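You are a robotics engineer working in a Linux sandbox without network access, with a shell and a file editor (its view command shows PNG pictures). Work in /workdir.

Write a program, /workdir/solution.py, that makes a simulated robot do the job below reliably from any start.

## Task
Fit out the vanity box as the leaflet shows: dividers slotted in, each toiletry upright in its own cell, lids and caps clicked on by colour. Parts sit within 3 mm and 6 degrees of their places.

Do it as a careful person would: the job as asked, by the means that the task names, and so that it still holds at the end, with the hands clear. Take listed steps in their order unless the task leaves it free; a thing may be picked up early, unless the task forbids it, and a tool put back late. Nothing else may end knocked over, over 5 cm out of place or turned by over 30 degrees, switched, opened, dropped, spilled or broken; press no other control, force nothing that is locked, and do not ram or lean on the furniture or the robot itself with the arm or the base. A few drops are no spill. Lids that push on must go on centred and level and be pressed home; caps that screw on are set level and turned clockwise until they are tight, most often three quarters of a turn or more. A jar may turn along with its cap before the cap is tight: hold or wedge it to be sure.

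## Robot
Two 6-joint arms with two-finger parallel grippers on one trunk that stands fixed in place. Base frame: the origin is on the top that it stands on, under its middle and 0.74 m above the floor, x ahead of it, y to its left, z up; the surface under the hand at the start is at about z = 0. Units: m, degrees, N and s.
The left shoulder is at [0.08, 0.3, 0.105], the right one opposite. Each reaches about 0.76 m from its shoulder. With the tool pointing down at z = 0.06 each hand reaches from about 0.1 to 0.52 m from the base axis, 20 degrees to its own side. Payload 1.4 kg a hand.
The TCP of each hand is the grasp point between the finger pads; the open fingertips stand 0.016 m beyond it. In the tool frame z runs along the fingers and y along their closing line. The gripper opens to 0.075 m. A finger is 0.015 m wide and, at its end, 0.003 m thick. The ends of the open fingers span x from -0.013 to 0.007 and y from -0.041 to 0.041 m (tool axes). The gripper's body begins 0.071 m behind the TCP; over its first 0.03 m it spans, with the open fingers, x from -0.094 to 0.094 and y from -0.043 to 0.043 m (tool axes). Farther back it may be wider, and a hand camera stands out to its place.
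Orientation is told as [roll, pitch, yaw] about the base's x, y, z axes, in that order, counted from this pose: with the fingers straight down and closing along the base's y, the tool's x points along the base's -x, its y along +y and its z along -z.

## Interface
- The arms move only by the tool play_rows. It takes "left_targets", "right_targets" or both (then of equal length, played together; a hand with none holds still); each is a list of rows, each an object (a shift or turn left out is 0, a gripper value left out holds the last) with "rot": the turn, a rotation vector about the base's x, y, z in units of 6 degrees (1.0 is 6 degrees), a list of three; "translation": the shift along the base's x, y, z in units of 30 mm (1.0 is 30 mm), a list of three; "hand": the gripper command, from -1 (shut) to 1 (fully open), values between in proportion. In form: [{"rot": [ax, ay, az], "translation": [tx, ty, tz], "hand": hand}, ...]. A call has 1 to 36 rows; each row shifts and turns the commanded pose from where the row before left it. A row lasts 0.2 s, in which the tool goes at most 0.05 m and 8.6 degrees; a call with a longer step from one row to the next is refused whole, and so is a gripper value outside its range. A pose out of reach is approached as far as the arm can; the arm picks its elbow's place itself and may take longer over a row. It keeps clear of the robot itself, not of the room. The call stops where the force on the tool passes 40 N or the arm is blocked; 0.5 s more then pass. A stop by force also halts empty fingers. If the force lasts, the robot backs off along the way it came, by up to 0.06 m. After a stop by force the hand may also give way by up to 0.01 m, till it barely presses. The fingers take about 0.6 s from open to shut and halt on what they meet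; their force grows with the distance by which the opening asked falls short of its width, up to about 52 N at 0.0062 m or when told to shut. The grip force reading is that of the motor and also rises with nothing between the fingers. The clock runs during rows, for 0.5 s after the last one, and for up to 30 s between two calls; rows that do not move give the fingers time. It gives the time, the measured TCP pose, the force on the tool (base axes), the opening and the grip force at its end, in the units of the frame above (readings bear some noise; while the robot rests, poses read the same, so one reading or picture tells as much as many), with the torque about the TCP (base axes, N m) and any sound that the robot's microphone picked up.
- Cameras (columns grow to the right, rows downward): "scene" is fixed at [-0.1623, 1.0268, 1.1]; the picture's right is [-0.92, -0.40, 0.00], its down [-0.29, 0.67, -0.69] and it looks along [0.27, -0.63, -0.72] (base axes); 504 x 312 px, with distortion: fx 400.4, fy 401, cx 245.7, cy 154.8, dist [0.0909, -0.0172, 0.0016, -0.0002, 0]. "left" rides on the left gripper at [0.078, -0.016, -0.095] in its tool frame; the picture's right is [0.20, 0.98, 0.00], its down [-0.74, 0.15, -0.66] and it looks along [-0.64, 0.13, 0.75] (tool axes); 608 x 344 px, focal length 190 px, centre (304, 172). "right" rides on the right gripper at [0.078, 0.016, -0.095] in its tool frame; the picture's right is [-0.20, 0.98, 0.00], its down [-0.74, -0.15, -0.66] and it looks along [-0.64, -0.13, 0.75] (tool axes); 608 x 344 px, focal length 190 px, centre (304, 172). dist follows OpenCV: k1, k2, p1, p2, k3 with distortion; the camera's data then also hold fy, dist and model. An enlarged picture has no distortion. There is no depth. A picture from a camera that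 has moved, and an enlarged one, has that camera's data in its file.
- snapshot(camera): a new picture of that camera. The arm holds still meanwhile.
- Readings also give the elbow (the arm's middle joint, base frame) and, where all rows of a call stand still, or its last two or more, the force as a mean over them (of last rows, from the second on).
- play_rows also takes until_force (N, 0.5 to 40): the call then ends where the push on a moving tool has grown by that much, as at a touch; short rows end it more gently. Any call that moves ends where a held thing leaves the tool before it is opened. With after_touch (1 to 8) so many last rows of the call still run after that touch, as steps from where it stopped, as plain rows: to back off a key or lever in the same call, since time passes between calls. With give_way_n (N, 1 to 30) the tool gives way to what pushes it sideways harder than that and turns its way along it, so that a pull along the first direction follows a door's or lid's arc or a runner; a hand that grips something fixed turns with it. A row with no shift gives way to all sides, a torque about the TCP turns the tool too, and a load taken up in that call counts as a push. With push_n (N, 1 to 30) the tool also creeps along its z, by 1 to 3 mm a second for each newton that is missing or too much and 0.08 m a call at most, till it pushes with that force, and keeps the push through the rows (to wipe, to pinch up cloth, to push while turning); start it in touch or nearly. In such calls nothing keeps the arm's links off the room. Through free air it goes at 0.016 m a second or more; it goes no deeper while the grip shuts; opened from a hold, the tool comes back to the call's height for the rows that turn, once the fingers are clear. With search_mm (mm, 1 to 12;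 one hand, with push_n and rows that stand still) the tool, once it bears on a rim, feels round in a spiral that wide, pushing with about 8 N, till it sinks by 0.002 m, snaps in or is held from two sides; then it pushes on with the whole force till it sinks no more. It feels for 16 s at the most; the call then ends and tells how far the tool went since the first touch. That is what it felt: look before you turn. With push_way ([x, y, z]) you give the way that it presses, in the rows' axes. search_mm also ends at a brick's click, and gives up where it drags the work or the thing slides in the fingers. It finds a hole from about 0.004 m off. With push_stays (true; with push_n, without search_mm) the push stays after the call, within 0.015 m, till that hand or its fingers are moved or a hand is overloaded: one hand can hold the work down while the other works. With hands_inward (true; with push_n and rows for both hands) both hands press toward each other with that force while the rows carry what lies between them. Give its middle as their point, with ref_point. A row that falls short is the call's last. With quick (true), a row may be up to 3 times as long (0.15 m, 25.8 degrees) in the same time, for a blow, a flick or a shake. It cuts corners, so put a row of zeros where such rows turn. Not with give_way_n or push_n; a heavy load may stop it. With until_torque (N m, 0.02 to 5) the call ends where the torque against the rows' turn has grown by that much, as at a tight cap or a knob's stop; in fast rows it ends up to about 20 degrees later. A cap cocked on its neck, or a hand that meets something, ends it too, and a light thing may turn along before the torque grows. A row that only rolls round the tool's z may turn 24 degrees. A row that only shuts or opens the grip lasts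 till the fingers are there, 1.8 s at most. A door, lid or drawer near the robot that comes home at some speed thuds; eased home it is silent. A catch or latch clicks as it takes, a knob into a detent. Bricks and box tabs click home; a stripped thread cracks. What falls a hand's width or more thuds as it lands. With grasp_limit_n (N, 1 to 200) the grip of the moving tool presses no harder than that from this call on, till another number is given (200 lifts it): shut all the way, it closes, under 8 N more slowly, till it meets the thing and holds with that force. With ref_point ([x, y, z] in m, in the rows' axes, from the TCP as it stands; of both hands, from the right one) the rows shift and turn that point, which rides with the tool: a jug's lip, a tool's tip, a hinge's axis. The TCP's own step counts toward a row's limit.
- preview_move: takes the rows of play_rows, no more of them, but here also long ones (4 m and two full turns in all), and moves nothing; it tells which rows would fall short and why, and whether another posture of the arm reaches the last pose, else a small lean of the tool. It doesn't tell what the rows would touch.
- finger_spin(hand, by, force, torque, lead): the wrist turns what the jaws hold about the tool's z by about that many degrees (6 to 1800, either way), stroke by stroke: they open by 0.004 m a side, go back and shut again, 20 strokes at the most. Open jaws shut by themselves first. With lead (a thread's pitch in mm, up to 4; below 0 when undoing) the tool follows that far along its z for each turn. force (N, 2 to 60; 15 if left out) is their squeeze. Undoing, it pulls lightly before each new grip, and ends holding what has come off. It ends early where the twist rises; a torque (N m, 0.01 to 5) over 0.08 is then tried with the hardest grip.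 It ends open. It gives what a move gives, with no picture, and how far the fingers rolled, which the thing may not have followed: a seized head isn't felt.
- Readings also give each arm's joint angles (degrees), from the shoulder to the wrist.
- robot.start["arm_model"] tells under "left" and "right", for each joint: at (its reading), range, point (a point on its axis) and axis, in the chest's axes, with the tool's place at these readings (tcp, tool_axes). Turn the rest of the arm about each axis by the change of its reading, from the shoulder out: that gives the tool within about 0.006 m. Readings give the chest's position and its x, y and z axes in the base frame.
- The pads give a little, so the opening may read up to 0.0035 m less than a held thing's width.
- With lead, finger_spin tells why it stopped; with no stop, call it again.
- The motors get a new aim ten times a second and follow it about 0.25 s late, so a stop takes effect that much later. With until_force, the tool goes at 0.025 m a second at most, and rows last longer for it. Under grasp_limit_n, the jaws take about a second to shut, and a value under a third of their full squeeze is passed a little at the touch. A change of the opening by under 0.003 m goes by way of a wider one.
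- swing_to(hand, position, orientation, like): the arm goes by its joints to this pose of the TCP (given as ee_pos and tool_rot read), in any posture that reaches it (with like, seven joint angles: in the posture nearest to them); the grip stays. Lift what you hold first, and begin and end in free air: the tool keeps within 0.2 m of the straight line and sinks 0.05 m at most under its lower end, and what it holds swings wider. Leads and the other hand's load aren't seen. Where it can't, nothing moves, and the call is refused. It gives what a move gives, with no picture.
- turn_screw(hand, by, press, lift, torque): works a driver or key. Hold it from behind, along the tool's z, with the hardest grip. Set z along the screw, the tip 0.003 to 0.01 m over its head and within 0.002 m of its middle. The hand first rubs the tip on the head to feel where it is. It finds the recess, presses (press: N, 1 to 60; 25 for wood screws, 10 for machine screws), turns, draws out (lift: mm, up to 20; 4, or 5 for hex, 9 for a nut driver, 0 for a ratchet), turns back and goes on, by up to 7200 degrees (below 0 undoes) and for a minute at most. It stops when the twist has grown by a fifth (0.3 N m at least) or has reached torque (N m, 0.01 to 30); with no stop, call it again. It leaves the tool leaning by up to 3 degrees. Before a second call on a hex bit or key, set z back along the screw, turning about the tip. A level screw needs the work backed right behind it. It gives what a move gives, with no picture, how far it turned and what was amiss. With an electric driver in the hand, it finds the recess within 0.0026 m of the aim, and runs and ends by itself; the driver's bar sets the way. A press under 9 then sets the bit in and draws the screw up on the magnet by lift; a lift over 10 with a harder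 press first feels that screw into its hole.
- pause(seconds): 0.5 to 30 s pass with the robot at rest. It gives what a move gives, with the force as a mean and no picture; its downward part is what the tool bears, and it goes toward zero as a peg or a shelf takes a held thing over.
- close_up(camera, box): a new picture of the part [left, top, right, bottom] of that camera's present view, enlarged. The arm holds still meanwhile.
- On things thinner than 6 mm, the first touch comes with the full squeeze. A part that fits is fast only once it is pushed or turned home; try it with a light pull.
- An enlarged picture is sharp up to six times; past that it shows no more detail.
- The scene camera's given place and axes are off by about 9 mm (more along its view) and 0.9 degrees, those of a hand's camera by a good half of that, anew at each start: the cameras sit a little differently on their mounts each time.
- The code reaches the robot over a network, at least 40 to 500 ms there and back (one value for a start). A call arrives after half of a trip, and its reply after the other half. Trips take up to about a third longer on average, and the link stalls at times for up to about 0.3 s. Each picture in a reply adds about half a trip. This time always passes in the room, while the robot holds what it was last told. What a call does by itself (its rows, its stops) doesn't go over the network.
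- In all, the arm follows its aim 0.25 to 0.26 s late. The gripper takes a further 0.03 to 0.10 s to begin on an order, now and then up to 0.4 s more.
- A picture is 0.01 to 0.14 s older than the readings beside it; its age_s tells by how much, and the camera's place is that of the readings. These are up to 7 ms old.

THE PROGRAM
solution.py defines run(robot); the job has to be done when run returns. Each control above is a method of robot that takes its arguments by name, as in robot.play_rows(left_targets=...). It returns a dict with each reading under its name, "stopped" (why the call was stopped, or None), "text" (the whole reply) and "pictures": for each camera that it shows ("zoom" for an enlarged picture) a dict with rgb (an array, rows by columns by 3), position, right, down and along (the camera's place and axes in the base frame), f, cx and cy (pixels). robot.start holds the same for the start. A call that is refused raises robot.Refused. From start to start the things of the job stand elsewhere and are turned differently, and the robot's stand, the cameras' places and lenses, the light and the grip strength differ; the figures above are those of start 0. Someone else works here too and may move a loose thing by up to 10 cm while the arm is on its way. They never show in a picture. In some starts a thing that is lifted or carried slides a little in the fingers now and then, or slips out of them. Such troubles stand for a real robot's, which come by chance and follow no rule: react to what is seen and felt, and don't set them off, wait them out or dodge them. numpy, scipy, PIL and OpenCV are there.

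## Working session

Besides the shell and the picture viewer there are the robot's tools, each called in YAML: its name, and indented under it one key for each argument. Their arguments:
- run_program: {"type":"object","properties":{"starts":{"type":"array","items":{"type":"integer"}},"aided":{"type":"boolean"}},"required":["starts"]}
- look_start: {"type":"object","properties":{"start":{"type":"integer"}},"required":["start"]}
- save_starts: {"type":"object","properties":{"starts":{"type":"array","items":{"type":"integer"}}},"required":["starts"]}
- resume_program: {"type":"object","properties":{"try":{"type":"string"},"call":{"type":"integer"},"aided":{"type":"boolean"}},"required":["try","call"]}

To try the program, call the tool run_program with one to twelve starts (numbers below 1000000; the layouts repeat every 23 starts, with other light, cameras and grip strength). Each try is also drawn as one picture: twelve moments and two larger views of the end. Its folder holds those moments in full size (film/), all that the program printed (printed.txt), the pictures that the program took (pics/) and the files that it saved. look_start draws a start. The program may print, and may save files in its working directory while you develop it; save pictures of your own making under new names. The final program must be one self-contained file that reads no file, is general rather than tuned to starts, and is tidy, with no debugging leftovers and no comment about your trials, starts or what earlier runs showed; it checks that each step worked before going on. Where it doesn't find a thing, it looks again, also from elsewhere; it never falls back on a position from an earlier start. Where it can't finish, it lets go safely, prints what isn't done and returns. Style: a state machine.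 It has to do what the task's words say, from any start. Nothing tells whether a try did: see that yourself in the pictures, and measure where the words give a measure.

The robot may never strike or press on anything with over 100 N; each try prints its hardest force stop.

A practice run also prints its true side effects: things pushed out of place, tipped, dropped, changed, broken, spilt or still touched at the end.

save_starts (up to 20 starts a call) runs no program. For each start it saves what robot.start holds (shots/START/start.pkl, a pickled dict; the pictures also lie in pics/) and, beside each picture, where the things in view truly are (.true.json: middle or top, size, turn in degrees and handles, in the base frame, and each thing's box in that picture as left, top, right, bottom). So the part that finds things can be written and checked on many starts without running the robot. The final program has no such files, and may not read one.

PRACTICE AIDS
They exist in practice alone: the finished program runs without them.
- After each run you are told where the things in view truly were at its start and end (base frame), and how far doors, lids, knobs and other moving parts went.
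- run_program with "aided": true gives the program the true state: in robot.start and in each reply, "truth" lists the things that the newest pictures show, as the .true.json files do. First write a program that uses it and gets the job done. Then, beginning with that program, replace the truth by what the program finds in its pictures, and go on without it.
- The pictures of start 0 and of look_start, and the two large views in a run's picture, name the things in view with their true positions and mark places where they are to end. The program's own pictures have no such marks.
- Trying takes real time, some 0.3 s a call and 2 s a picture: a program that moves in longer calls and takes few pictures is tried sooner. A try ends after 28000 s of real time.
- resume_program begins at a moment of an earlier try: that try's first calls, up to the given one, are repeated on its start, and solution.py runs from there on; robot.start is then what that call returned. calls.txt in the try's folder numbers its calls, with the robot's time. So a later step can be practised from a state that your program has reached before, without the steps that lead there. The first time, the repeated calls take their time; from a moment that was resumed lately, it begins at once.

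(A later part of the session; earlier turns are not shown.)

```bash
cd /workdir && cat src/n_job.py
```

```text
# ---------------------------------------------------------------- the job, as a state machine

ATTEMPTS, TROUBLES = 10, 30
DEPTH = (RIM - FLOOR) * MM


class Job:
    """Each state is a method that does one step, checks it, and returns the next state."""

    def __init__(self, robot):
        self.rng, self.refusal = np.random.default_rng(0), robot.Refused
        self.room = Room(self.rng)
        self.rig = Rig(Link(robot), self.room, self.rng)
        self.arms, self.calibration = self.rig.arms, Calibration(self.rig.arms, self.room)
        self.shots, self.surveys, self.troubles, self.interrupted = [], 0, 0, None
        self.part, self.seen, self.leg, self.witness, self.snaps, self.retries = None, None, None, None, 0, 0

    def run(self, state):
        while state:
            try:
                checkpoint(self, state)  # dev
                state = state()
            except (Trouble, self.refusal) as trouble:
                print(f"{state.__name__}, {self.part.name if self.part else 'the table'}: {trouble}")
                say("TROUBLE", trouble)  # dev
                self.troubles += 1
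                self.room.box_lost |= isinstance(trouble, BoxLost)
                self.interrupted = self.interrupted if state in (self.recover, self.seek_box) else state
                state = self.recover if self.troubles < TROUBLES + 8 else self.give_up

    # -- getting to know the arms and the table

    def wake(self):
        for arm in self.arms:
            arm.swing_up()
            self.rig.park(arm)
        return self.calibrate

    def calibrate(self):
        """Each arm looks at the box from several postures, which tells its errors."""
        box = self.room.box
        middle = np.array([(0.33 + x, 0.03 + y, 0) for x in (-0.12, 0.12) for y in (-0.25, 0, 0.25)])
        rim = np.array([(x, y, RIM * MM) for x in (-0.1, 0, 0.1) for y in (-0.09, 0, 0.09)])
        for arm in self.arms:
            shots, been = [], []
            while len(self.calibration.sightings[arm]) < 6:
                if len(shots) == 14:
                    raise Trouble("the box does not show")
                points = middle if box.T is None else apply(box.T, rim)
                shots.append(self.rig.face(points, arm, distance=0.27 if shots else 0.38, unlike=been).look())
                been.append(arm.posture)
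                arm.white = table_colour(shots)
                shots[-1].balance(arm.white)
                self.calibration.add_fingers(shots[-1])
                self.calibration.add_box(shots[-1])
            self.shots += shots
            self.rig.park(arm)
        self.room.bound(self.room.back, min(self.room.right, box.T[1, 3] - 0.52))
        return self.survey

    def table_cells(self):
        y = self.room.box.T[1, 3]
        return np.array([(x, y + aside, 0.02) for x in np.arange(0, 0.7, 0.035) for aside in np.arange(-0.6, 0.62, 0.035)
                         if x < 0.5 or abs(aside) > 0.18])

    def survey(self):
        """Looks over the table, again and from elsewhere for as long as something is missing."""
        room, cells = self.room, self.table_cells()
        need = np.ones(len(cells)) if not self.surveys else self.rng.uniform(0.5, 1, len(cells))
        self.surveys += 1
        for arm in self.arms:
            self.rig.park(self.rig.other(arm))
            for shot in self.rig.scan(arm, cells, need, 4 if self.surveys > 1 else 6):
                self.calibration.add_box(shot)
                self.shots = self.shots[-47:] + [shot]
        for shot in self.shots:
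            shot.place()
            shot.balance(shot.arm.white)
        if room.leaflet.T is None:
            room.top = table_top((-0.2, -1.1), (1.0, 1.1))
            room.find_walls(self.shots)
            room.find_leaflet(self.shots)
        if any(board.T is None for board in room.boards):
            room.find_boards(self.shots)
        if any(thing.T is None for thing in [room.leaflet] + room.boards):
            return self.survey if self.surveys < 8 else self.give_up
        room.find_dividers(self.shots)
        for part in sorted(room.parts, key=lambda part: (part.kind == "cover", part.paint == "white", -part.reach)):
            if part.T is None:
                room.find_part(part, self.shots, *room.table)
        say("survey", [p.name for p in room.parts if p.T is None])  # dev
        if any(part.T is None for part in room.parts) and self.surveys < 3:
            return self.survey
        room.unsure = False
        return self.orient

    def orient(self):
        """Tells the box's front from its back."""
        for k in range(4):
            if self.room.find_front(self.shots):
                self.shots = []
                return self.choose
            T = self.room.box.T @ flat_pose(0, 0, k * np.pi)
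            wall = apply(T, np.array([(x, -96, z) for x in (-60, 0, 60) for z in (12, 40)]) * MM)
            if T[0, 1] > -0.5:
                self.shots.append(self.rig.face(wall, elevation=40, facing=[-T[:3, 1]]).look(wall))
        raise Trouble("the box's front does not show")

    # -- one part after the other

    def choose(self):
        """The first part in the leaflet's order that is not in its place."""
        self.part, self.leg, self.snaps, self.retries = None, None, self.rig.link.snaps, 0
        for part in self.room.parts:
            if not part.placed and self.worth_trying(part) and (not part.host or part.host.placed):
                self.part = part
                part.attempts += 1
                return self.seek if part.T is None or part.lost else self.approach
        return self.finish

    def worth_trying(self, part):
        return part.attempts < ATTEMPTS and self.troubles < TROUBLES

    @property
    def snapped(self):
        return self.part.host and self.rig.link.snaps > self.snaps

    def approach(self):
        """Plans a carry, goes over the part and looks whether it lies as the plan takes it to."""
        part, room, as_planned = self.part, self.room, False
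        for _ in range(4):
            if not part.top_known and not room.stands_upright(part):
                return self.read_print
            if as_planned:
                return self.grasp
            leg = self.leg = plan_leg(part, room, self.arms)
            if not leg:
                return self.seek
            hand = leg.start @ leg.grip
            say(part.name, leg.arm.side, "final" * leg.final, np.round(leg.note, 1), "lean", round(np.arctan2(leg.grip[0, 2] + leg.grip[1, 2], -leg.grip[2, 2]) / DEG), (leg.grip[:3, 3] / MM).round())  # dev
            self.rig.hover(leg.arm, hand, max(0.045, part.corners[:, 2].max() - hand[2, 3] + 0.035), WIDEST)
            if not self.sight(leg.arm, leg.start):
                return self.seek
            say("off plan", (twist_to(leg.start, self.seen) * U6).round(1))  # dev
            as_planned = norm(part.centre - part.at(leg.start).centre) < 8 * MM and norm(twist_to(leg.start, part.T)[3:]) < 6 * DEG
        if not as_planned:
            raise Trouble("its pose is unclear")
        return self.grasp

    def sight(self, arm, like):
        """Finds the part from where an arm's camera is; tells whether it shows."""
        T = self.room.recognise(self.part, arm.look(around(self.part, 15 * MM)))
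        if T is not None:
            self.part.T = self.seen = nearest_turn(self.part, T, like)
            self.room.ground(self.part)
        return T is not None

    def read_print(self):
        """Looks at the printed sides of a carton or tub that is not standing, to tell its top from its foot."""
        part, been = self.part, []
        while not part.top_known and len(been) < 4:
            sides = unit([side + 0.4 * EZ for side in (part.T[:3, 1], -part.T[:3, 1]) if side[2] > -0.5])
            arm = self.rig.face(part.corners, distance=0.17, facing=sides, unlike=been)
            been.append(arm.posture)
            if not self.sight(arm, part.T):
                return self.seek
        part.top_known, part.attempts = True, part.attempts - 0.5
        return self.choose

    def grasp(self):
        """Brings the fingers round the part, shuts them and lifts it."""
        part, leg, arm = self.part, self.leg, self.leg.arm
        hand = self.seen @ leg.grip
        opening = self.rig.opening_for(arm, part.T @ leg.grip, leg.width, part, part.host)
        arm.open_to(opening)
        if opening - leg.width < 11 * MM:
            entry = part.at(self.seen).corners[:, 2].max() - hand[2, 3] + 0.02
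            self.rig.descend(arm, hand, entry)
            arm.settle(shifted(hand, entry * way_out(hand)), TIPS, 1.2 * MM, 3)
        if self.rig.descend(arm, hand, 3 * MM) > 6 * MM:
            raise Trouble("the fingers do not get round it")
        arm.settle(hand, TIPS, (0.7 if part.kind == "cover" else 1.0 if part.kind == "divider" else 1.5) * MM, 4)
        say("grasp miss", (twist_to(hand, arm.hand) * U6).round(1), "opening", round(opening / MM))  # dev
        if norm((arm.hand - hand)[:3, 3]) > 5 * MM:
            raise Trouble("the fingers do not get round it")
        arm.open_to(0, grasp_limit_n=25 if part.kind == "carton" else 200)
        say("width", round((arm.width - leg.width) / MM, 1))  # dev
        if not -4.5 * MM < arm.width - leg.width < 3 * MM or arm.width < MM:
            raise Trouble("the grip is amiss")
        arm.held, arm.hold = part, centred(inv(leg.grip), inv(arm.hand) @ self.seen)
        self.rig.withdraw(arm, self.room.lift_for(part, part.T))
        return self.carry

    def carry(self):
        """Takes the part over the end of its leg."""
        part, leg, arm = self.part, self.leg, self.leg.arm
        self.rig.hover(arm, leg.end @ inv(arm.hold), self.room.lift_for(part, leg.end) + 3 * MM, arm.width)
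        self.witness = None
        if not leg.final:
            return self.set_down
        return {"divider": self.slot_in, "cover": self.put_on}.get(part.kind, self.stand_in)

    def set_down(self):
        """Leaves the part on the table, to be taken anew."""
        part, arm = self.part, self.leg.arm
        self.rig.watch_held(arm, [arm.look(around(part, 8 * MM))], 6)
        hand = self.leg.end @ inv(arm.hold)
        self.rig.descend(arm, hand, 8 * MM)
        for depth in np.arange(-4, 13, 3) * MM:
            if self.rig.descend(arm, hand, -depth, False) > 3 * MM:
                break
        say("set down", round(depth / MM), (twist_to(hand, arm.hand) * U6).round(1))  # dev
        self.let_go()
        self.room.ground(part)
        part.attempts -= 0.5
        return self.choose

    def let_go(self):
        part, arm = self.part, self.leg.arm
        arm.relax()
        arm.held = None
        arm.open_to(self.rig.opening_for(arm, arm.hand, self.leg.width, part, part.host))
        self.rig.withdraw(arm, max(0.04, part.corners[:, 2].max() - arm.hand[2, 3] + 0.03))

    def target(self):
        """The hand's pose with the held part in its place."""
        return nearest_turn(self.part, self.room.goal(self.part), self.part.T) @ inv(self.leg.arm.hold)

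    def measure(self, error, points=None, beside=None):
        """Finds, with both cameras, how the held part stands to the box, if it has shifted by up to so many mm."""
        part, arm = self.part, self.leg.arm
        own = self.rig.watch_box(arm)
        self.rig.watch_held(arm, [own if points is None else arm.look(points)] + self.rig.testimony(self.witness, points), error, beside)
        if hand_gap(arm, self.target()[None], arm.width + PLAY, self.room.obstacles(part, part.host))[0] < 0:
            raise Trouble("as it is held, there is no room for the fingers")

    def line_up(self, above, points, tolerance, tries=6):
        """Brings the held part so far above its place, with some of its points true to a tolerance."""
        arm, hand = self.leg.arm, self.target()
        if arm.hand[2, 3] > hand[2, 3] + above + 6 * MM:
            self.rig.descend(arm, hand, above + MM)
        arm.settle(shifted(hand, above * EZ), apply(arm.hold, points), tolerance, tries)
        say("line up", round(above / MM), (twist_to(shifted(hand, above * EZ) @ arm.hold, self.part.T) * U6).round(1))  # dev

    def stand_in(self):
        """Lowers a bottle, tin, tub, carton or pot into its cell."""
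        part, arm, rig = self.part, self.leg.arm, self.rig
        foot = 0.02 * np.array([EX, -EX]) * (not part.round)
        axis = np.vstack([foot, 0.6 * part.size * EZ])
        points = np.vstack([part.corners, part.at(self.room.goal(part)).corners + 0.02 * EZ])
        self.witness = rig.call_witness(arm, points, [arm.hand[:3, 1], -arm.hand[:3, 1]], 45)
        self.measure(6, around(part, 10 * MM))
        self.line_up(DEPTH + 3 * MM, axis, 1.2 * MM)
        for above in (DEPTH - 12 * MM, 4 * MM):
            if rig.descend(arm, self.target(), above) > 5 * MM:
                raise Trouble("it does not go into its cell")
        rig.watch_box(arm)
        self.line_up(0.7 * MM, axis, 0.65 * MM, 9)
        return self.release

    def slot_in(self):
        """Lowers a divider level into its slots, while the other hand's camera watches both its ends."""
        part, arm, rig = self.part, self.leg.arm, self.rig
        ends = np.array([EX, -EX]) * part.size[0] / 2
        points = np.vstack([part.corners, part.at(self.room.goal(part)).corners + DEPTH * EZ])
        self.witness = rig.call_witness(arm, points, [part.T[:3, 1], -part.T[:3, 1]], 40)
        for error, above in ((6, 5 * MM), (1.5, 1.5 * MM)):
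            self.measure(error)
            self.line_up(DEPTH + above, ends, 0.7 * MM)
        self.line_up(DEPTH - 2.5 * MM, ends, 0.8 * MM, 4)
        hand = self.target()
        for above in (DEPTH - 12 * MM, 12 * MM, -2 * MM):
            rig.descend(arm, hand, above, above > 0)
            if above < 0:
                arm.press(hand, PAD * EZ, 6)
            rig.watch_held(arm, rig.testimony(self.witness) or [rig.watch_box(arm)], 3)
            heights = apply(part.T, ends)[:, 2] - self.room.goal(part)[2, 3]
            say("lowered", round(above / MM), (heights / MM).round(1), (twist_to(hand, arm.hand) * U6).round(1))  # dev
            if heights.max() > max(above, 0) + 6 * MM:
                raise Trouble("it sticks in its slots")
        return self.release

    def put_on(self):
        """Sets a cap or lid centred and level over its neck and presses it until it snaps."""
        part, host, arm, rig = self.part, self.part.host, self.leg.arm, self.rig
        rim = np.r_[np.eye(3)[:2], -np.eye(3)[:2]] * 0.02
        neck = host.size[2] - part.home[2, 3]
        points = np.vstack([around(part, 6 * MM), apply(host.T, host.shape.corners[host.shape.corners[:, 2] > 0.6 * host.size[2]])])
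        self.witness = rig.call_witness(arm, points, [arm.hand[:3, 1], -arm.hand[:3, 1]], 35)
        self.measure(5, points, {host: STANDING})
        for _ in range(3):
            self.line_up(neck + 5 * MM, rim, 0.7 * MM)
            self.measure(1.5, points, {host: STANDING})
            say("host", (twist_to(nearest_turn(host, self.room.goal(host), host.T), host.T) * U6).round(1))  # dev
            self.line_up(neck + 1.5 * MM, rim, 0.55 * MM, 8)
            self.line_up(neck - 2.5 * MM, rim, 0.8 * MM, 3)
            hand = self.target()
            short = rig.descend(arm, hand, 0, False)
            say("seated", round(short / MM, 1), (twist_to(hand, arm.hand) * U6).round(1))  # dev
            if self.snapped or short < 0.55 * neck:
                self.press(hand, arm.hold[:3, 3], (5, 9, 13, 17))
                return self.release
        raise Trouble("it does not go over its neck")

    def press(self, hand, point, forces):
        """Bears down harder and harder until the cover snaps."""
        for force in forces:
            if not self.snapped:
                self.leg.arm.press(hand, point, force)
                say("press", force, (twist_to(hand, self.leg.arm.hand) * U6).round(1), self.rig.link.reading[self.leg.arm.side + "_ft_force"], self.snapped)  # dev

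    def push_home(self):
        """Presses with the shut fingers on a cover that sits on its neck but has not snapped."""
        part, arm = self.part, self.leg.arm
        arm.open_to(0)
        tip = FINGERTIP[apply(arm.hand, FINGERTIP)[:, 2].argmin()]
        hand = shifted(arm.hand, apply(part.T, part.size[2] * EZ) - apply(arm.hand, tip))
        arm.settle(shifted(hand, 5 * MM * EZ), np.array([tip, 0 * tip]), MM)
        self.press(hand, tip, (3, 10, 17, 24))
        self.rig.withdraw(arm, 0.04)
        return self.check if self.snapped else self.choose

    def release(self):
        self.let_go()
        return self.check

    def check(self):
        """Looks whether the part is in its place. A cover that has snapped on is one with its host from here on."""
        if self.snapped:
            self.part.placed, self.part = True, self.part.host
            self.part.wear_cover()
            grips_of.cache_clear()
        part, arm, room = self.part, self.leg.arm, self.room
        part.placed = False
        arm.open_to(min(WIDEST, arm.width + 0.03))
        self.rig.watch_box(arm)
        points = around(part, 6 * MM)
        shown = room.inspect(part, [arm.look(points)] + self.rig.testimony(self.witness, points))
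        say("check", shown and room.is_home(part, 2 * MM), (twist_to(nearest_turn(part, room.goal(part), part.T), part.T) * U6).round(1), true_error(self, part))  # dev
        if part.host:
            return self.push_home if shown and room.is_home(part, 4 * MM) else self.choose
        part.placed = shown and room.is_home(part, min(1.4 + 0.25 * (part.attempts + 2 * bool(part.cover and part.cover.placed)), 2.7) * MM)
        if part.placed and part.kind == "divider":
            part.T = nearest_turn(part, room.goal(part), part.T)
        return self.choose

    def seek(self):
        """Looks for a part that is not where it was thought to be: close by at first, then all over the table."""
        part, room = self.part, self.room
        last = None if part.T is None else part.centre[:2]
        if last is not None and not part.lost:
            part.missed_at.append(part.centre)
        part.T, part.lost, room.unsure, shots, been = None, False, True, [], []
        cells = self.table_cells()
        need = np.ones(len(cells))
        for radius in (0.14, 0.22, None, None)[2 * (last is None):]:
            if radius:
                points = np.array([(*(last + radius * np.array(way)), 0.02) for way in itertools.product((-0.7, 0, 0.7), repeat=2)])
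                for _ in range(3):
                    shots.append(self.rig.face(points, distance=0.18 + radius, elevation=60, unlike=been).look())
                    been.append(shots[-1].arm.posture)
                area = np.maximum(last - radius, room.table[0]), np.minimum(last + radius, room.table[1])
            else:
                for arm in self.arms:
                    self.rig.park(self.rig.other(arm))
                    shots += self.rig.scan(arm, cells, need, 5)
                area = room.table
            room.find_part(part, shots, *area, RIM)
            if part.T is not None:
                break
        room.unsure = False
        if part.T is None:
            part.attempts += 2
        return self.choose

    def seek_box(self):
        """Finds the box anew, with the camera of a free hand."""
        room, been = self.room, []
        rim = np.array([(x, y, RIM * MM) for x in (-0.17, 0, 0.17) for y in (-0.17, 0, 0.17)])
        for _ in range(4):
            for arm in self.arms:
                if not arm.held:
                    shot = self.rig.face(apply(room.box.T, rim), arm, distance=0.36, unlike=been).look()
                    been.append(arm.posture)
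                    if room.find_box(shot, *(each.held for each in self.arms)):
                        return self.resume
        raise Trouble("the box does not show")

    def recover(self):
        """After any trouble: backs off with what is still held, or else with open fingers."""
        for arm in self.arms:
            arm.relax()
        if self.leg:
            part, leg, arm = self.part, self.leg, self.leg.arm
            if arm.held and self.snapped:
                return self.release
            part.shunned.append((arm, (leg.end if arm.held else leg.start) @ leg.grip))
            if arm.held:
                arm.open_to(0)
                if arm.width < max(MM, leg.width - 6 * MM):
                    arm.held, part.lost = None, True
            if arm.held:
                self.rig.back_off(arm, self.room.lift_for(part, part.T))
            elif arm.hand[2, 3] < 0.13:
                arm.open_to(min(WIDEST, max(arm.width, leg.width + 2 * PLAY)))
                self.rig.back_off(arm, 0.05)
        return self.seek_box if self.room.box_lost else self.resume

    def resume(self):
        """Picks the job up again after a trouble."""
        self.retries += 1
        if not self.part:
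            return self.interrupted
        if self.leg and self.leg.arm.held:
            return self.replan
        if self.snapped or self.interrupted in (self.release, self.check) and self.retries < 5:
            return self.check
        return self.choose

    def replan(self):
        """Goes on with the part as it is held: to its place twice more, then by way of a new grip, or else back."""
        part = self.part
        part.attempts += 1
        leg = plan_leg(part, self.room, self.arms, self.worth_trying(part) and (self.retries < 3 or part.kind == "divider"))
        if leg:
            self.leg = leg
        elif part.kind == "divider" and self.worth_trying(part):
            return self.square_up
        else:
            self.leg.end, self.leg.final = self.seen, False
        return self.carry

    def square_up(self):
        """Rests the low end of a divider that has turned in the fingers on the box's rim, and lets it turn back in a light grip."""
        part, leg, arm = self.part, self.leg, self.leg.arm
        swing = twist_to(arm.hold, inv(leg.grip))[4]
        hold = turned(arm.hold, swing * EY, PAD * EZ)
        hand = nearest_turn(part, self.room.goal(part), leg.end) @ pose(14 * MM * EY + DEPTH * EZ) @ inv(hold)
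        along = (hand @ arm.hold)[:3, 0]
        hand = shifted(hand, -np.sign(along[2]) * (3 * MM + 0.03 * abs(swing)) * unit(along * [1, 1, 0]))
        self.rig.hover(arm, hand, 0.85 * abs(swing) * part.size[0] + 8 * MM, arm.width)
        arm.open_to(0, grasp_limit_n=10)
        self.rig.descend(arm, hand, -MM)
        arm.open_to(0, grasp_limit_n=200)
        arm.hold = hold
        self.rig.withdraw(arm, 0.015)
        return self.carry

    def finish(self):
        for arm in self.arms:
            self.rig.park(arm)
        return self.report

    def give_up(self):
        """Lowers whatever is held until it meets something, and lets it go."""
        for arm in self.arms:
            with suppress(Trouble, self.refusal):
                if arm.held:
                    self.rig.descend(arm, arm.hand, 4 * MM - arm.held.corners[:, 2].min(), False)
            with suppress(Trouble, self.refusal):
                arm.held = None
                arm.relax()
                arm.open_to(WIDEST)
                self.rig.withdraw(arm, 0.08)
        return self.report

    def report(self):
        missing = [part.name for part in self.room.parts if not part.placed]
        print("Not done: " + ", ".join(missing) if missing else "The vanity box is fitted out.")


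def centred(planned, found):
    """How a part sits in the fingers once they have squared it: as planned across the pads, as found along them."""
    twist = twist_to(planned, found)
    pad = apply(inv(planned), PAD * EZ)
    T = turned(planned, twist[4] * EY, PAD * EZ)
    return shifted(T, (apply(found, pad) - PAD * EZ) * [1, 0, 1])


def run(robot):
    job = Job(robot)
    job.run(job.wake)
```

```bash
cd /workdir && cat src/g_arm.py src/m_rig.py
```

```text
# ---------------------------------------------------------------- the arms

class Trouble(Exception):
    """A step did not go as planned."""


class OutOfBounds(Trouble):
    """The robot would not make a move in full, so it was not begun."""


class BoxLost(Trouble):
    """The box does not show where it was."""


class Link:
    """The connection to the robot: its arms, its latest readings, the covers heard to snap on, and the pose each hand was last told."""

    def __init__(self, robot):
        self.robot, self.reading, self.snaps = robot, dict(robot.start), 0
        self.aims = {side: self.measured(side) for side in SIDES}
        self.arms = [Arm(self, side) for side in SIDES]

    def measured(self, side):
        R = Rotation.from_euler("xyz", self.reading[side + "_tool_rot"], degrees=True).as_matrix()
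        return pose(self.reading[side + "_ee_pos"], R @ DOWN)

    def call(self, control, **arguments):
        reply = getattr(self.robot, control)(**arguments)
        self.reading.update(reply)
        heard = str(reply.get("heard"))
        self.snaps += ("snap" in heard or "click" in heard) - ("pop" in heard)
        for arm in self.arms:
            if reply["stopped"] or "now the measured one" in reply["text"] or arm.side + " hand out of reach" in reply["text"]:
                self.aims[arm.side], arm.drift = self.measured(arm.side), np.zeros(6)
        return reply

    def play(self, side, rows, aim, **options):
        """Plays rows that end at an aim, and returns why the robot stopped (None if it did not)."""
        before, self.aims[side] = self.aims[side], aim
        try:
            return self.call("play_rows", **{side + "_targets": rows}, **options)["stopped"]
        except self.robot.Refused:
            self.aims[side] = before
            raise


def in_steps(poses):
    """The poses, with more between those that are too far apart for one row."""
    steps = [poses[0]]
    for start, end in zip(poses, poses[1:]):
        twist = twist_to(start, end)
        count = int(max(norm(twist[:3]) / 0.048, norm(twist[3:]) / (8.3 * DEG))) + 1
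        steps += [nudged(start, twist * k / count) for k in range(1, count + 1)]
    return np.array(steps)


def rows_for(poses):
    return [{"translation": (step[:3] / 0.03).tolist(), "rot": (step[3:] / (6 * DEG)).tolist()}
            for step in twist_to(poses[:-1], poses[1:])]


def camera_pose(picture):
    axes = np.array([picture["right"], picture["down"], picture["along"]]).T
    return pose(picture["position"], Rotation.from_matrix(axes).as_matrix())


# How far a joint trails its aim: unloaded, and for each N m that it bears.
FRICTION = np.array([0.24, 0.22, 0.19, 0.52, 0.42, 0.36]) * DEG
LOAD_FRICTION = np.array([0, 0.07, 0.07, 0.07, 0.3, 0]) * DEG
PRESLIDE = 0.1 * DEG
STIFFNESS = np.array([80, 80, 80, 10, 10, 10])  # N m for each radian that a joint is held off its aim
LEVEL = np.array([1, 1, 0.4])  # in placing things, height matters less than the rest
SUBSETS = np.array(list(itertools.product((0.0, 1.0), repeat=6)))

# What calibration finds for an arm: the joints' offsets, their give per N m, and the twists of its foot and camera.
OFFSET, GIVE, FOOT, MOUNT = (slice(k, k + 6) for k in range(0, 24, 6))
USUAL_ERRORS = np.r_[np.zeros(6), np.array([0, 0.05, 0.2, 0.3, 1, 0]) * DEG, np.zeros(12)]
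ERROR_SPREAD = np.r_[[2.5 * DEG] * 6, np.array([0.01, 0.06, 0.12, 0.3, 0.7, 0.01]) * DEG,
                     [6 * MM] * 3, 0.8 * DEG, 0.8 * DEG, 0.01 * DEG, [5 * MM] * 3, [0.5 * DEG] * 3]


class Arm:
    """One arm. Postures are true joint angles; the motors' readings differ from them by the calibrated errors."""

    def __init__(self, link, side):
        self.link, self.side = link, side
        picture = link.reading["pictures"][side]
        self.given_mount = inv(link.measured(side)) @ camera_pose(picture)
        self.focal, self.centre = picture["f"], np.array([picture["cx"], picture["cy"]]) - 0.5
        self.size = np.array(picture["rgb"].shape[1::-1])
        self.errors, self.white = USUAL_ERRORS.copy(), np.full(3, 140.0)
        self.held, self.hold, self.drift = None, None, np.zeros(6)

    # -- where it is

    def slack(self, motors, errors):
        return errors[OFFSET] + errors[GIVE] * weight_torques(self.side, motors)

    def foot(self, errors):
        stand = pose(shoulder_axis(self.side))
        return nudged(stand, errors[FOOT]) @ inv(stand)

    def camera_for(self, motors, errors):
        hand = self.foot(errors) @ forward(self.side, motors + self.slack(motors, errors))
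        return hand @ nudged(self.given_mount, errors[MOUNT])

    @property
    def base(self):
        return self.foot(self.errors)

    @property
    def mount(self):
        return nudged(self.given_mount, self.errors[MOUNT])

    @property
    def motors(self):
        return inverse(self.side, self.link.measured(self.side))

    @property
    def posture(self):
        return self.posture_at(self.motors)

    @property
    def hand(self):
        return self.hand_at(self.posture)

    @property
    def width(self):
        return self.link.reading[self.side + "_width"]

    def posture_at(self, motors):
        return motors + self.slack(motors, self.errors)

    def hand_at(self, q):
        return self.base @ forward(self.side, q)

    def posture_for(self, T):
        return inverse(self.side, inv(self.base) @ T)

    def motors_for(self, q):
        return q - self.slack(q - self.slack(q, self.errors), self.errors)

    def room(self, q):
        return joint_room(self.motors_for(q))

    def limbs(self, q, margin=0.0):
        return Thing("arm", Balls(apply(self.base, link_balls(self.side, q)), LINK_RADII + margin), np.eye(4))

    def body(self, q, width, margin=0.0):
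        """The arm as an obstacle."""
        centres, radii = hand_balls(self.side, round(width / MM))
        hand = Thing("hand", Balls(centres[radii > 0], radii[radii > 0] + margin), self.hand_at(q))
        return [self.limbs(q, margin), hand] + hand_things(self.side, hand.T, width)[:2]

    # -- moving

    def send(self, aims, opening=None, **options):
        """Plays the joints' aims, one a row; longer moves are first put to the robot, which may find them out of bounds."""
        poses = [nudged(T, -self.drift) for T in forward(self.side, np.clip(aims, JOINT_LOW, JOINT_HIGH))]
        poses = in_steps([self.link.aims[self.side]] + poses)
        if len(poses) > 5:
            keys = np.unique(np.linspace(0, len(poses) - 1, 37).round().astype(int))
            verdict = self.link.robot.preview_move(**{self.side + "_targets": rows_for(poses[keys])})["text"]
            if "fall short" in verdict:
                say("preview", self.side, verdict[verdict.find("(row"):][:90], len(keys))  # dev
                raise OutOfBounds("the robot would not get there")
        for first in range(0, len(poses) - 1, 36):
            batch = poses[first:first + 37]
            self.play(rows_for(batch), batch[-1], opening, **options)
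            if norm(twist_to(self.link.aims[self.side], batch[-1])[:3]) > 0.03:
                raise Trouble("the robot did not get there")

    def play(self, rows, aim, opening=None, **options):
        if opening is not None:
            rows[0]["hand"] = float(np.clip(2 * opening / WIDEST - 1, -1, 1))
        stopped = self.link.play(self.side, rows, aim, **options)
        if self.held:
            self.held.T = self.hand @ self.hold
        if stopped:
            raise Trouble(stopped)

    def friction(self, motors):
        return FRICTION + LOAD_FRICTION * np.abs(weight_torques(self.side, motors))

    def give(self, motors, point, force):
        """How far the joints' aims must lie beyond them for a point in the tool's frame to bear down with so many N."""
        points, axes, T = chain(self.side, motors)
        return np.sum(np.cross(apply(T, point)[..., None, :] - points, -force * EZ) * axes, -1) / STIFFNESS

    def bearing(self, motors):
        """The aims at which the joints, without friction, would stay as they are under the load in the hand."""
        return motors + (self.give(motors, apply(self.hold, self.held.middle), -self.held.weight) if self.held else 0)

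    @property
    def aims(self):
        aims = inverse(self.side, nudged(self.link.aims[self.side], self.drift))
        return self.motors if np.isnan(aims).any() else aims

    @property
    def lead(self):
        """How far each joint's aim is ahead of it."""
        return self.aims - self.bearing(self.motors)

    def draw(self, postures, **options):
        """Draws the joints through postures, one a row, with their aims ahead by as much as friction holds them back.

        The robot's aim drifts a little from what it is told; afterwards the joints' lag shows by how much.
        """
        path = np.vstack([self.motors, self.motors_for(np.array(postures))])
        frictions = self.friction(path)
        leads = [np.clip(self.lead, -frictions[0], frictions[0])]
        for step, friction in zip(np.diff(path, axis=0), frictions[1:]):
            leads.append(np.sign(step) * friction + (leads[-1] - np.sign(step) * friction) * np.exp(-np.abs(step) / PRESLIDE))
        self.send(self.bearing(path[1:]) + leads[1:], **options)
        lead, friction, moved = leads[-1], frictions[-1], self.motors - path[0]
        slid = (np.abs(lead) > 0.8 * friction) & ((moved * np.sign(lead) > 1.5 * PRESLIDE) | (np.ptp(path, axis=0) > 2 * DEG))
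        lag = np.where(slid, lead, np.clip(self.lead, -friction, friction))
        drift = twist_to(self.link.aims[self.side], forward(self.side, self.bearing(self.motors) + lag))
        self.drift = drift / max(1, norm(drift[:3]) / (14 * MM), norm(drift[3:]) / (3.5 * DEG))
        if len(postures) > 1: LINES.append(f"      drift {self.side[0]} {(drift * U6).round(1)} {self.held.name if self.held else ''} z{np.sign(forward(self.side, path[-1])[2, 3] - forward(self.side, path[max(0, len(path) - 4)])[2, 3])} q3 {self.motors[2] / DEG:.0f}")  # dev
        if norm(forward(self.side, self.motors)[:3, 3] - forward(self.side, path[-1])[:3, 3]) > 22 * MM:
            raise Trouble("something holds the hand back")

    def paced(self, postures, speeds):
        """One posture a row along a path; speeds are the shares of full speed between its postures."""
        postures = np.array(postures)
        steps = twist_to(forward(self.side, postures[:-1]), forward(self.side, postures[1:]))
        rows = np.max([norm(steps[:, :3]) / 0.04, norm(steps[:, 3:]) / (6.5 * DEG),
                       np.abs(np.diff(postures, axis=0)).max(1) / (8 * DEG)], 0) / speeds
        marks = np.r_[0, np.cumsum(rows + 1e-9)]
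        pace = np.r_[0.4, 0.75, np.ones(max(0, int(np.ceil(marks[-1] - 2.2)))), 0.7, 0.35] if marks[-1] > 1 else np.ones(1)
        times = np.cumsum(pace) / pace.sum() * marks[-1]
        return np.array([np.interp(times, marks, joint) for joint in postures.T]).T

    def follow(self, postures, speeds=1.0, **options):
        """Goes along a path that begins where the arm is."""
        rows = self.paced([self.posture, *postures], speeds)
        self.draw([*rows, rows[-1]], **options)

    def line_to(self, T):
        """Postures along the straight line to a pose."""
        start = self.hand
        twist = twist_to(start, T)
        count = int(max(norm(twist[:3]) / (8 * MM), norm(twist[3:]) / (3 * DEG))) + 1
        postures = self.posture_for(np.array([nudged(start, twist * k / count) for k in range(1, count + 1)]))
        if self.room(postures).min() < -0.5 * DEG:
            raise Trouble("a pose is out of reach")
        return postures

    def glide(self, T, speed=0.4, **options):
        """Moves straight to a pose."""
        self.follow(self.line_to(T), speed, **options)

    def miss(self, T, points):
        """How far the worst of some points, given in the tool's frame, is from where the pose T would put it."""
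        return norm((apply(self.hand, points) - apply(T, points)) * LEVEL).max()

    def nudge(self, T, points):
        """A step toward a pose close by. A joint that moves lands a little off, so only those move that are worth it."""
        arms = apply(self.hand, points) - self.hand[:3, 3]
        twists = np.kron(np.eye(2), self.base[:3, :3]) @ jacobian(self.side, self.posture)
        J = ((twists[:3].T[:, None] + np.cross(twists[3:].T[:, None], arms)) * LEVEL).reshape(6, -1).T
        wanted, options = ((apply(T, points) - apply(self.hand, points)) * LEVEL).ravel(), []
        friction, lead = self.friction(self.motors), self.lead
        for moving in SUBSETS:
            A = J * moving
            step = np.linalg.solve(A.T @ A + len(points) * (0.3 * MM / DEG) ** 2 * np.eye(6), A.T @ wanted)
            scatter = moving * (0.03 * DEG + 0.12 * np.abs(np.sign(step) * friction - lead))
            options.append((np.sum((A @ step - wanted) ** 2) + np.sum((J * scatter) ** 2), step))
        return min(options, key=lambda each: each[0])[1]

    def settle(self, T, points, tolerance=0.8 * MM, tries=6):
        """Works the joints toward a pose nearby until the points are within the tolerance."""
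        for _ in range(tries):
            if self.miss(T, points) < tolerance:
                return
            if self.miss(T, points) > 10 * MM:
                self.glide(T)
            else:
                self.draw([self.posture + self.nudge(T, points)])

    def press(self, T, point, force):
        """Keeps the hand at a pose while a point in the tool's frame bears down with so many N."""
        motors = self.motors_for(self.posture_for(T))
        give, friction = self.give(motors, point, force), self.friction(motors)
        self.send(np.linspace(self.aims, motors + give + np.clip(give, -friction, friction), 4)[1:])

    def relax(self):
        """Stops pushing, wherever the hand is."""
        if (np.abs(self.lead) > 1.5 * self.friction(self.motors)).any():
            self.send(self.motors[None])

    def swing_up(self):
        """Lifts the hand a little by its joints, after which its aim is known."""
        T = forward(self.side, rise(self, self.motors, 0.02)[-1])
        angles = Rotation.from_matrix(T[:3, :3] @ DOWN).as_euler("xyz", degrees=True)
        self.link.call("swing_to", hand=self.side, position=T[:3, 3].tolist(), orientation=angles.tolist())
        self.link.aims[self.side], self.drift = T, np.zeros(6)

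    def open_to(self, width, **options):
        self.play([{}], self.link.aims[self.side], width, **options)

    # -- seeing

    def look(self, points=None):
        """A picture from the hand's camera, enlarged round the points if there are any."""
        T, box = self.hand @ self.mount, None
        if points is not None:
            uv = np.clip(project(apply(inv(T), points), self.focal, self.centre), 0, self.size)
            half = min(0.5, max(0.1, ((np.ptp(uv, axis=0) / 2 + 12) / self.size).max())) * self.size
            middle = np.clip((uv.min(0) + uv.max(0)) / 2, half, self.size - half)
            if half[0] < 0.45 * self.size[0]:
                box = [int(x) for x in np.r_[middle - half, middle + half]]
        if box:
            picture = self.link.call("close_up", camera=self.side, box=box)["pictures"]["zoom"]
        else:
            picture = self.link.call("snapshot", camera=self.side)["pictures"][self.side]
        return Shot(picture, self, None if points is None else norm(points.mean(0) - T[:3, 3]))


FINEST = 0.33 * MM


class Shot(View):
    """A view from a hand, with the readings at which it was taken; at the given distance it is no finer than is of use."""

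    def __init__(self, picture, arm, distance=None):
        scale = np.clip(np.round(8 * distance / FINEST / picture["f"]) / 8, 0.25, 1) if distance else 1
        rgb = cv2.resize(picture["rgb"], None, fx=scale, fy=scale, interpolation=cv2.INTER_AREA)
        super().__init__(rgb, scale * picture["f"], scale * np.array([picture["cx"], picture["cy"]]) - 0.5, None, arm.white)
        self.arm, self.stance = arm, {each: (each.motors, each.width) for each in arm.link.arms}
        self.place()

    def place(self):
        """Works out where the camera and the robot were, by the present calibration."""
        self.robot = []
        for arm, (motors, width) in self.stance.items():
            q = arm.posture_at(motors)
            if arm is self.arm:
                self.T, self.riders = arm.hand_at(q) @ arm.mount, hand_things(arm.side, inv(arm.mount), width)
            self.robot += [arm.limbs(q)] if arm is self.arm else arm.body(q, width)


# ---------------------------------------------------------------- the two arms in the room

TIPS = np.array([(0, -20, 12), (0, 20, 12), (0, 0, -15)]) * MM


def around(thing, margin):
    """Points that frame a thing with some room to spare."""
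    return np.vstack([thing.corners + margin * way for way in np.r_[np.eye(3), -np.eye(3)]])


class Rig:
    """Moves the arms clear of each other and of the room, and takes the pictures.

    An arm's lane is the space in which it is about to go down and up; the other arm does not stop there.
    """

    def __init__(self, link, room, rng):
        self.link, self.arms, self.room, self.rng = link, link.arms, room, rng
        self.lanes = {arm: [] for arm in self.arms}

    def other(self, arm):
        return self.arms[1 - self.arms.index(arm)]

    def other_body(self, arm, margin=0.0):
        other = self.other(arm)
        return other.body(other.posture, other.width, margin)

    def obstacles(self, arm):
        return self.room.obstacles(arm.held) + self.other_body(arm, 15 * MM)

    def go(self, arm, q, opening=None):
        """Goes to a posture, by another way if the robot will not take the first."""
        width = arm.width if opening is None else max(arm.width, opening)
        for detour in range(4):
            try:
                return arm.follow(*plan_path(arm, q, self.obstacles(arm), width, self.rng, detour), opening=opening)
            except OutOfBounds:
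                if detour == 3:
                    raise

    def park(self, arm):
        self.lanes[arm] = []
        room = np.minimum(room_for(arm, RESTS, self.room.obstacles() + self.lanes[self.other(arm)], arm.width), WANTED_GAP)
        away = np.abs(RESTS - arm.posture).max(1)
        k = np.argmax(room + MM * (away < 6 * DEG))
        if away[k] > 6 * DEG:
            self.go(arm, RESTS[k])

    def go_somewhere(self, arm, choose):
        """Goes to a posture that choose gives, asking for another while there is no way to it."""
        for tries_left in range(3, -1, -1):
            choice = choose()
            try:
                self.go(arm, choice[0])
                return choice
            except Trouble:
                if not tries_left:
                    raise

    def viewpoint(self, arm, points, **wishes):
        obstacles = self.obstacles(arm) + self.lanes[self.other(arm)]
        return viewpoint(arm, points, obstacles, self.room.things() + self.other_body(arm), self.rng, **wishes)

    def face(self, points, arm=None, **wishes):
        """Brings a camera to where it sees the points: that of the given arm, or else the one that can see them better."""
        if arm is None:
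            arm = min(self.arms, key=lambda each: self.viewpoint(each, points, **wishes)[1])
            self.park(self.other(arm))
        self.go_somewhere(arm, lambda: self.viewpoint(arm, points, **wishes))
        return arm

    def scan(self, arm, cells, need, count):
        """Wide pictures of the cells that most need to be seen; need shrinks as they are."""
        arm.open_to(4 * MM)
        for _ in range(count):
            hiders = self.room.things() + self.other_body(arm)
            _, shown = self.go_somewhere(arm, lambda: lookout(arm, cells, need, self.obstacles(arm), hiders, self.rng))
            need *= 1 - 0.7 * shown
            yield arm.look()

    def hover(self, arm, hand, height, width):
        """Goes to the lowest place with room to spare, at least so high over a pose of the hand."""
        postures = rise(arm, arm.posture_for(hand), height + 0.06, EZ if arm.held else way_out(hand))
        self.lanes[arm] = [thing for q in postures[::4] for thing in arm.body(q, width, 15 * MM)]
        self.park(self.other(arm))
        postures = postures[min(int(np.ceil(height / 0.01)), len(postures) - 1):]
        room = np.minimum(room_for(arm, postures, self.obstacles(arm), width), 12 * MM)
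        if room.max() < 0:
            raise Trouble("there is no room for the hand")
        self.go(arm, postures[room.argmax()], None if arm.held else width)

    def descend(self, arm, hand, down_to=0.0, insist=True):
        """Comes straight down toward a pose of the hand, aiming so far short of it; tells how far above that aim it ends.

        Friction may halt the arm early, so it insists once where that is near.
        """
        way = EZ if arm.held else way_out(hand)
        aim = shifted(hand, down_to * way)
        q = arm.posture_for(aim)
        if arm.room(q) < -1.5 * DEG:
            raise OutOfBounds("a pose is out of reach")
        arm.follow(rise(arm, q, (arm.hand - aim)[:3, 3] @ way - 2 * MM, way)[::-1], 0.3)
        short = (arm.hand - aim)[:3, 3] @ way
        return self.descend(arm, hand, down_to, False) if insist and 3 * MM < short < 12 * MM else short

    def withdraw(self, arm, height):
        """Goes up, with a wider berth for the robot's body if the robot asks for that."""
        for berth in (BERTH, 3 * BERTH):
            with suppress(OutOfBounds):
                return arm.follow(rise(arm, arm.posture, max(height, 0.01) + 0.005, EZ if arm.held else way_out(arm.hand), berth), 0.35)
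        raise OutOfBounds("the hand cannot go up")

    def back_off(self, arm, height):
        """Withdraws as far as the robot will."""
        for share in (1, 0.5, 0.2):
            with suppress(OutOfBounds):
                return self.withdraw(arm, share * height)

    def opening_for(self, arm, hand, width, *without):
        """How wide the fingers may open round a part at a pose of the hand."""
        others = self.room.obstacles(*without, *self.room.boards)
        openings = np.minimum(width + 2 * np.r_[PLAY, 4 * MM, 6 * MM, 9 * MM], WIDEST)
        room = [min(hand_gap(arm, hand[None], each, others)[0], (each - width) / 2,
                    own_clearance(arm, arm.posture_for(hand[None]), each)[0]) for each in openings]
        return openings[np.argmax(room)]

    def watch_box(self, arm):
        """A picture of the box from where the hand is; the box and what is in it are put where they show from here."""
        shot = arm.look(self.room.box.corners)
        camera = shot.T
        if arm.held:
            shot.riders = shot.riders + [arm.held.at(inv(camera) @ arm.held.T)]
        if not self.room.register(shot, arm.held):
            raise BoxLost("the box is not where it was")
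        self.room.move_box(camera @ inv(shot.T) @ self.room.box.T, arm.held)
        shot.place()
        return shot

    def call_witness(self, arm, points, facing, elevation):
        """Brings the other hand's camera to where it sees some points from the side; None if it cannot get there."""
        witness = self.other(arm)
        if witness.width > 8 * MM:
            witness.open_to(4 * MM)
        try:
            return self.face(points, witness, distance=0.23, elevation=elevation, facing=facing)
        except Trouble:
            return None

    def testimony(self, witness, points=None):
        """A witness's picture, placed by how the box shows in it and enlarged round any points; none if the box does not."""
        shot = witness and witness.look(self.room.box.corners)
        if not shot or not self.room.register(shot):
            return []
        if points is not None:
            camera, shot = shot.T, witness.look(points)
            shot.T = camera
        return [shot]

    def watch_held(self, arm, shots, error, beside=None):
        """Finds how the held part sits in the fingers: at first up to so many mm off from where it was thought to, then farther.

        beside maps other things that are to be found along with it to the firmness of their poses.
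        """
        part, others, tried = arm.held, {**(beside or {}), **dict.fromkeys(shots[1:], REGISTERED)}, []
        before = {mover: mover.T for mover in [part, *others]}
        pad = apply(arm.hand, PAD * EZ)
        for error, swing in ((error, 0), (8, 0), (16, 0), (10, -20), (10, 20)):
            for mover, T in before.items():
                mover.T = T
            part.T = turned(part.T, swing * DEG * arm.hand[:3, 1], pad)
            lever = np.eye(6)
            lever[:3, 3:] = np.cross(np.eye(3), pad - part.T[:3, 3]).T
            firm = lever.T @ firmness((error, 0.4, error), (0.7, 2 * error, 0.7), arm.hand) @ lever
            fit = Fit(shots, self.room.things(), {part: firm, **others}, (), stages_for(shots[0], part, error))
            say("held", [f"{fit.share[p]:.2f}/{fit.length[p]:.0f}" for p in fit.share], (twist_to(arm.hold, inv(arm.hand) @ part.T) * U6).round(1))  # dev
            tried.append((min(fit.share.values()) - 0.04 * bool(tried), {mover: mover.T for mover in before}))
            if tried[-1][0] > 0.55:
                break
        share, poses = max([(0.3, before)] + tried, key=lambda each: each[0])
        for mover, T in poses.items():
            mover.T = T
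        if poses is before:
            raise Trouble("the part does not show in the fingers")
        arm.hold = inv(arm.hand) @ part.T
```

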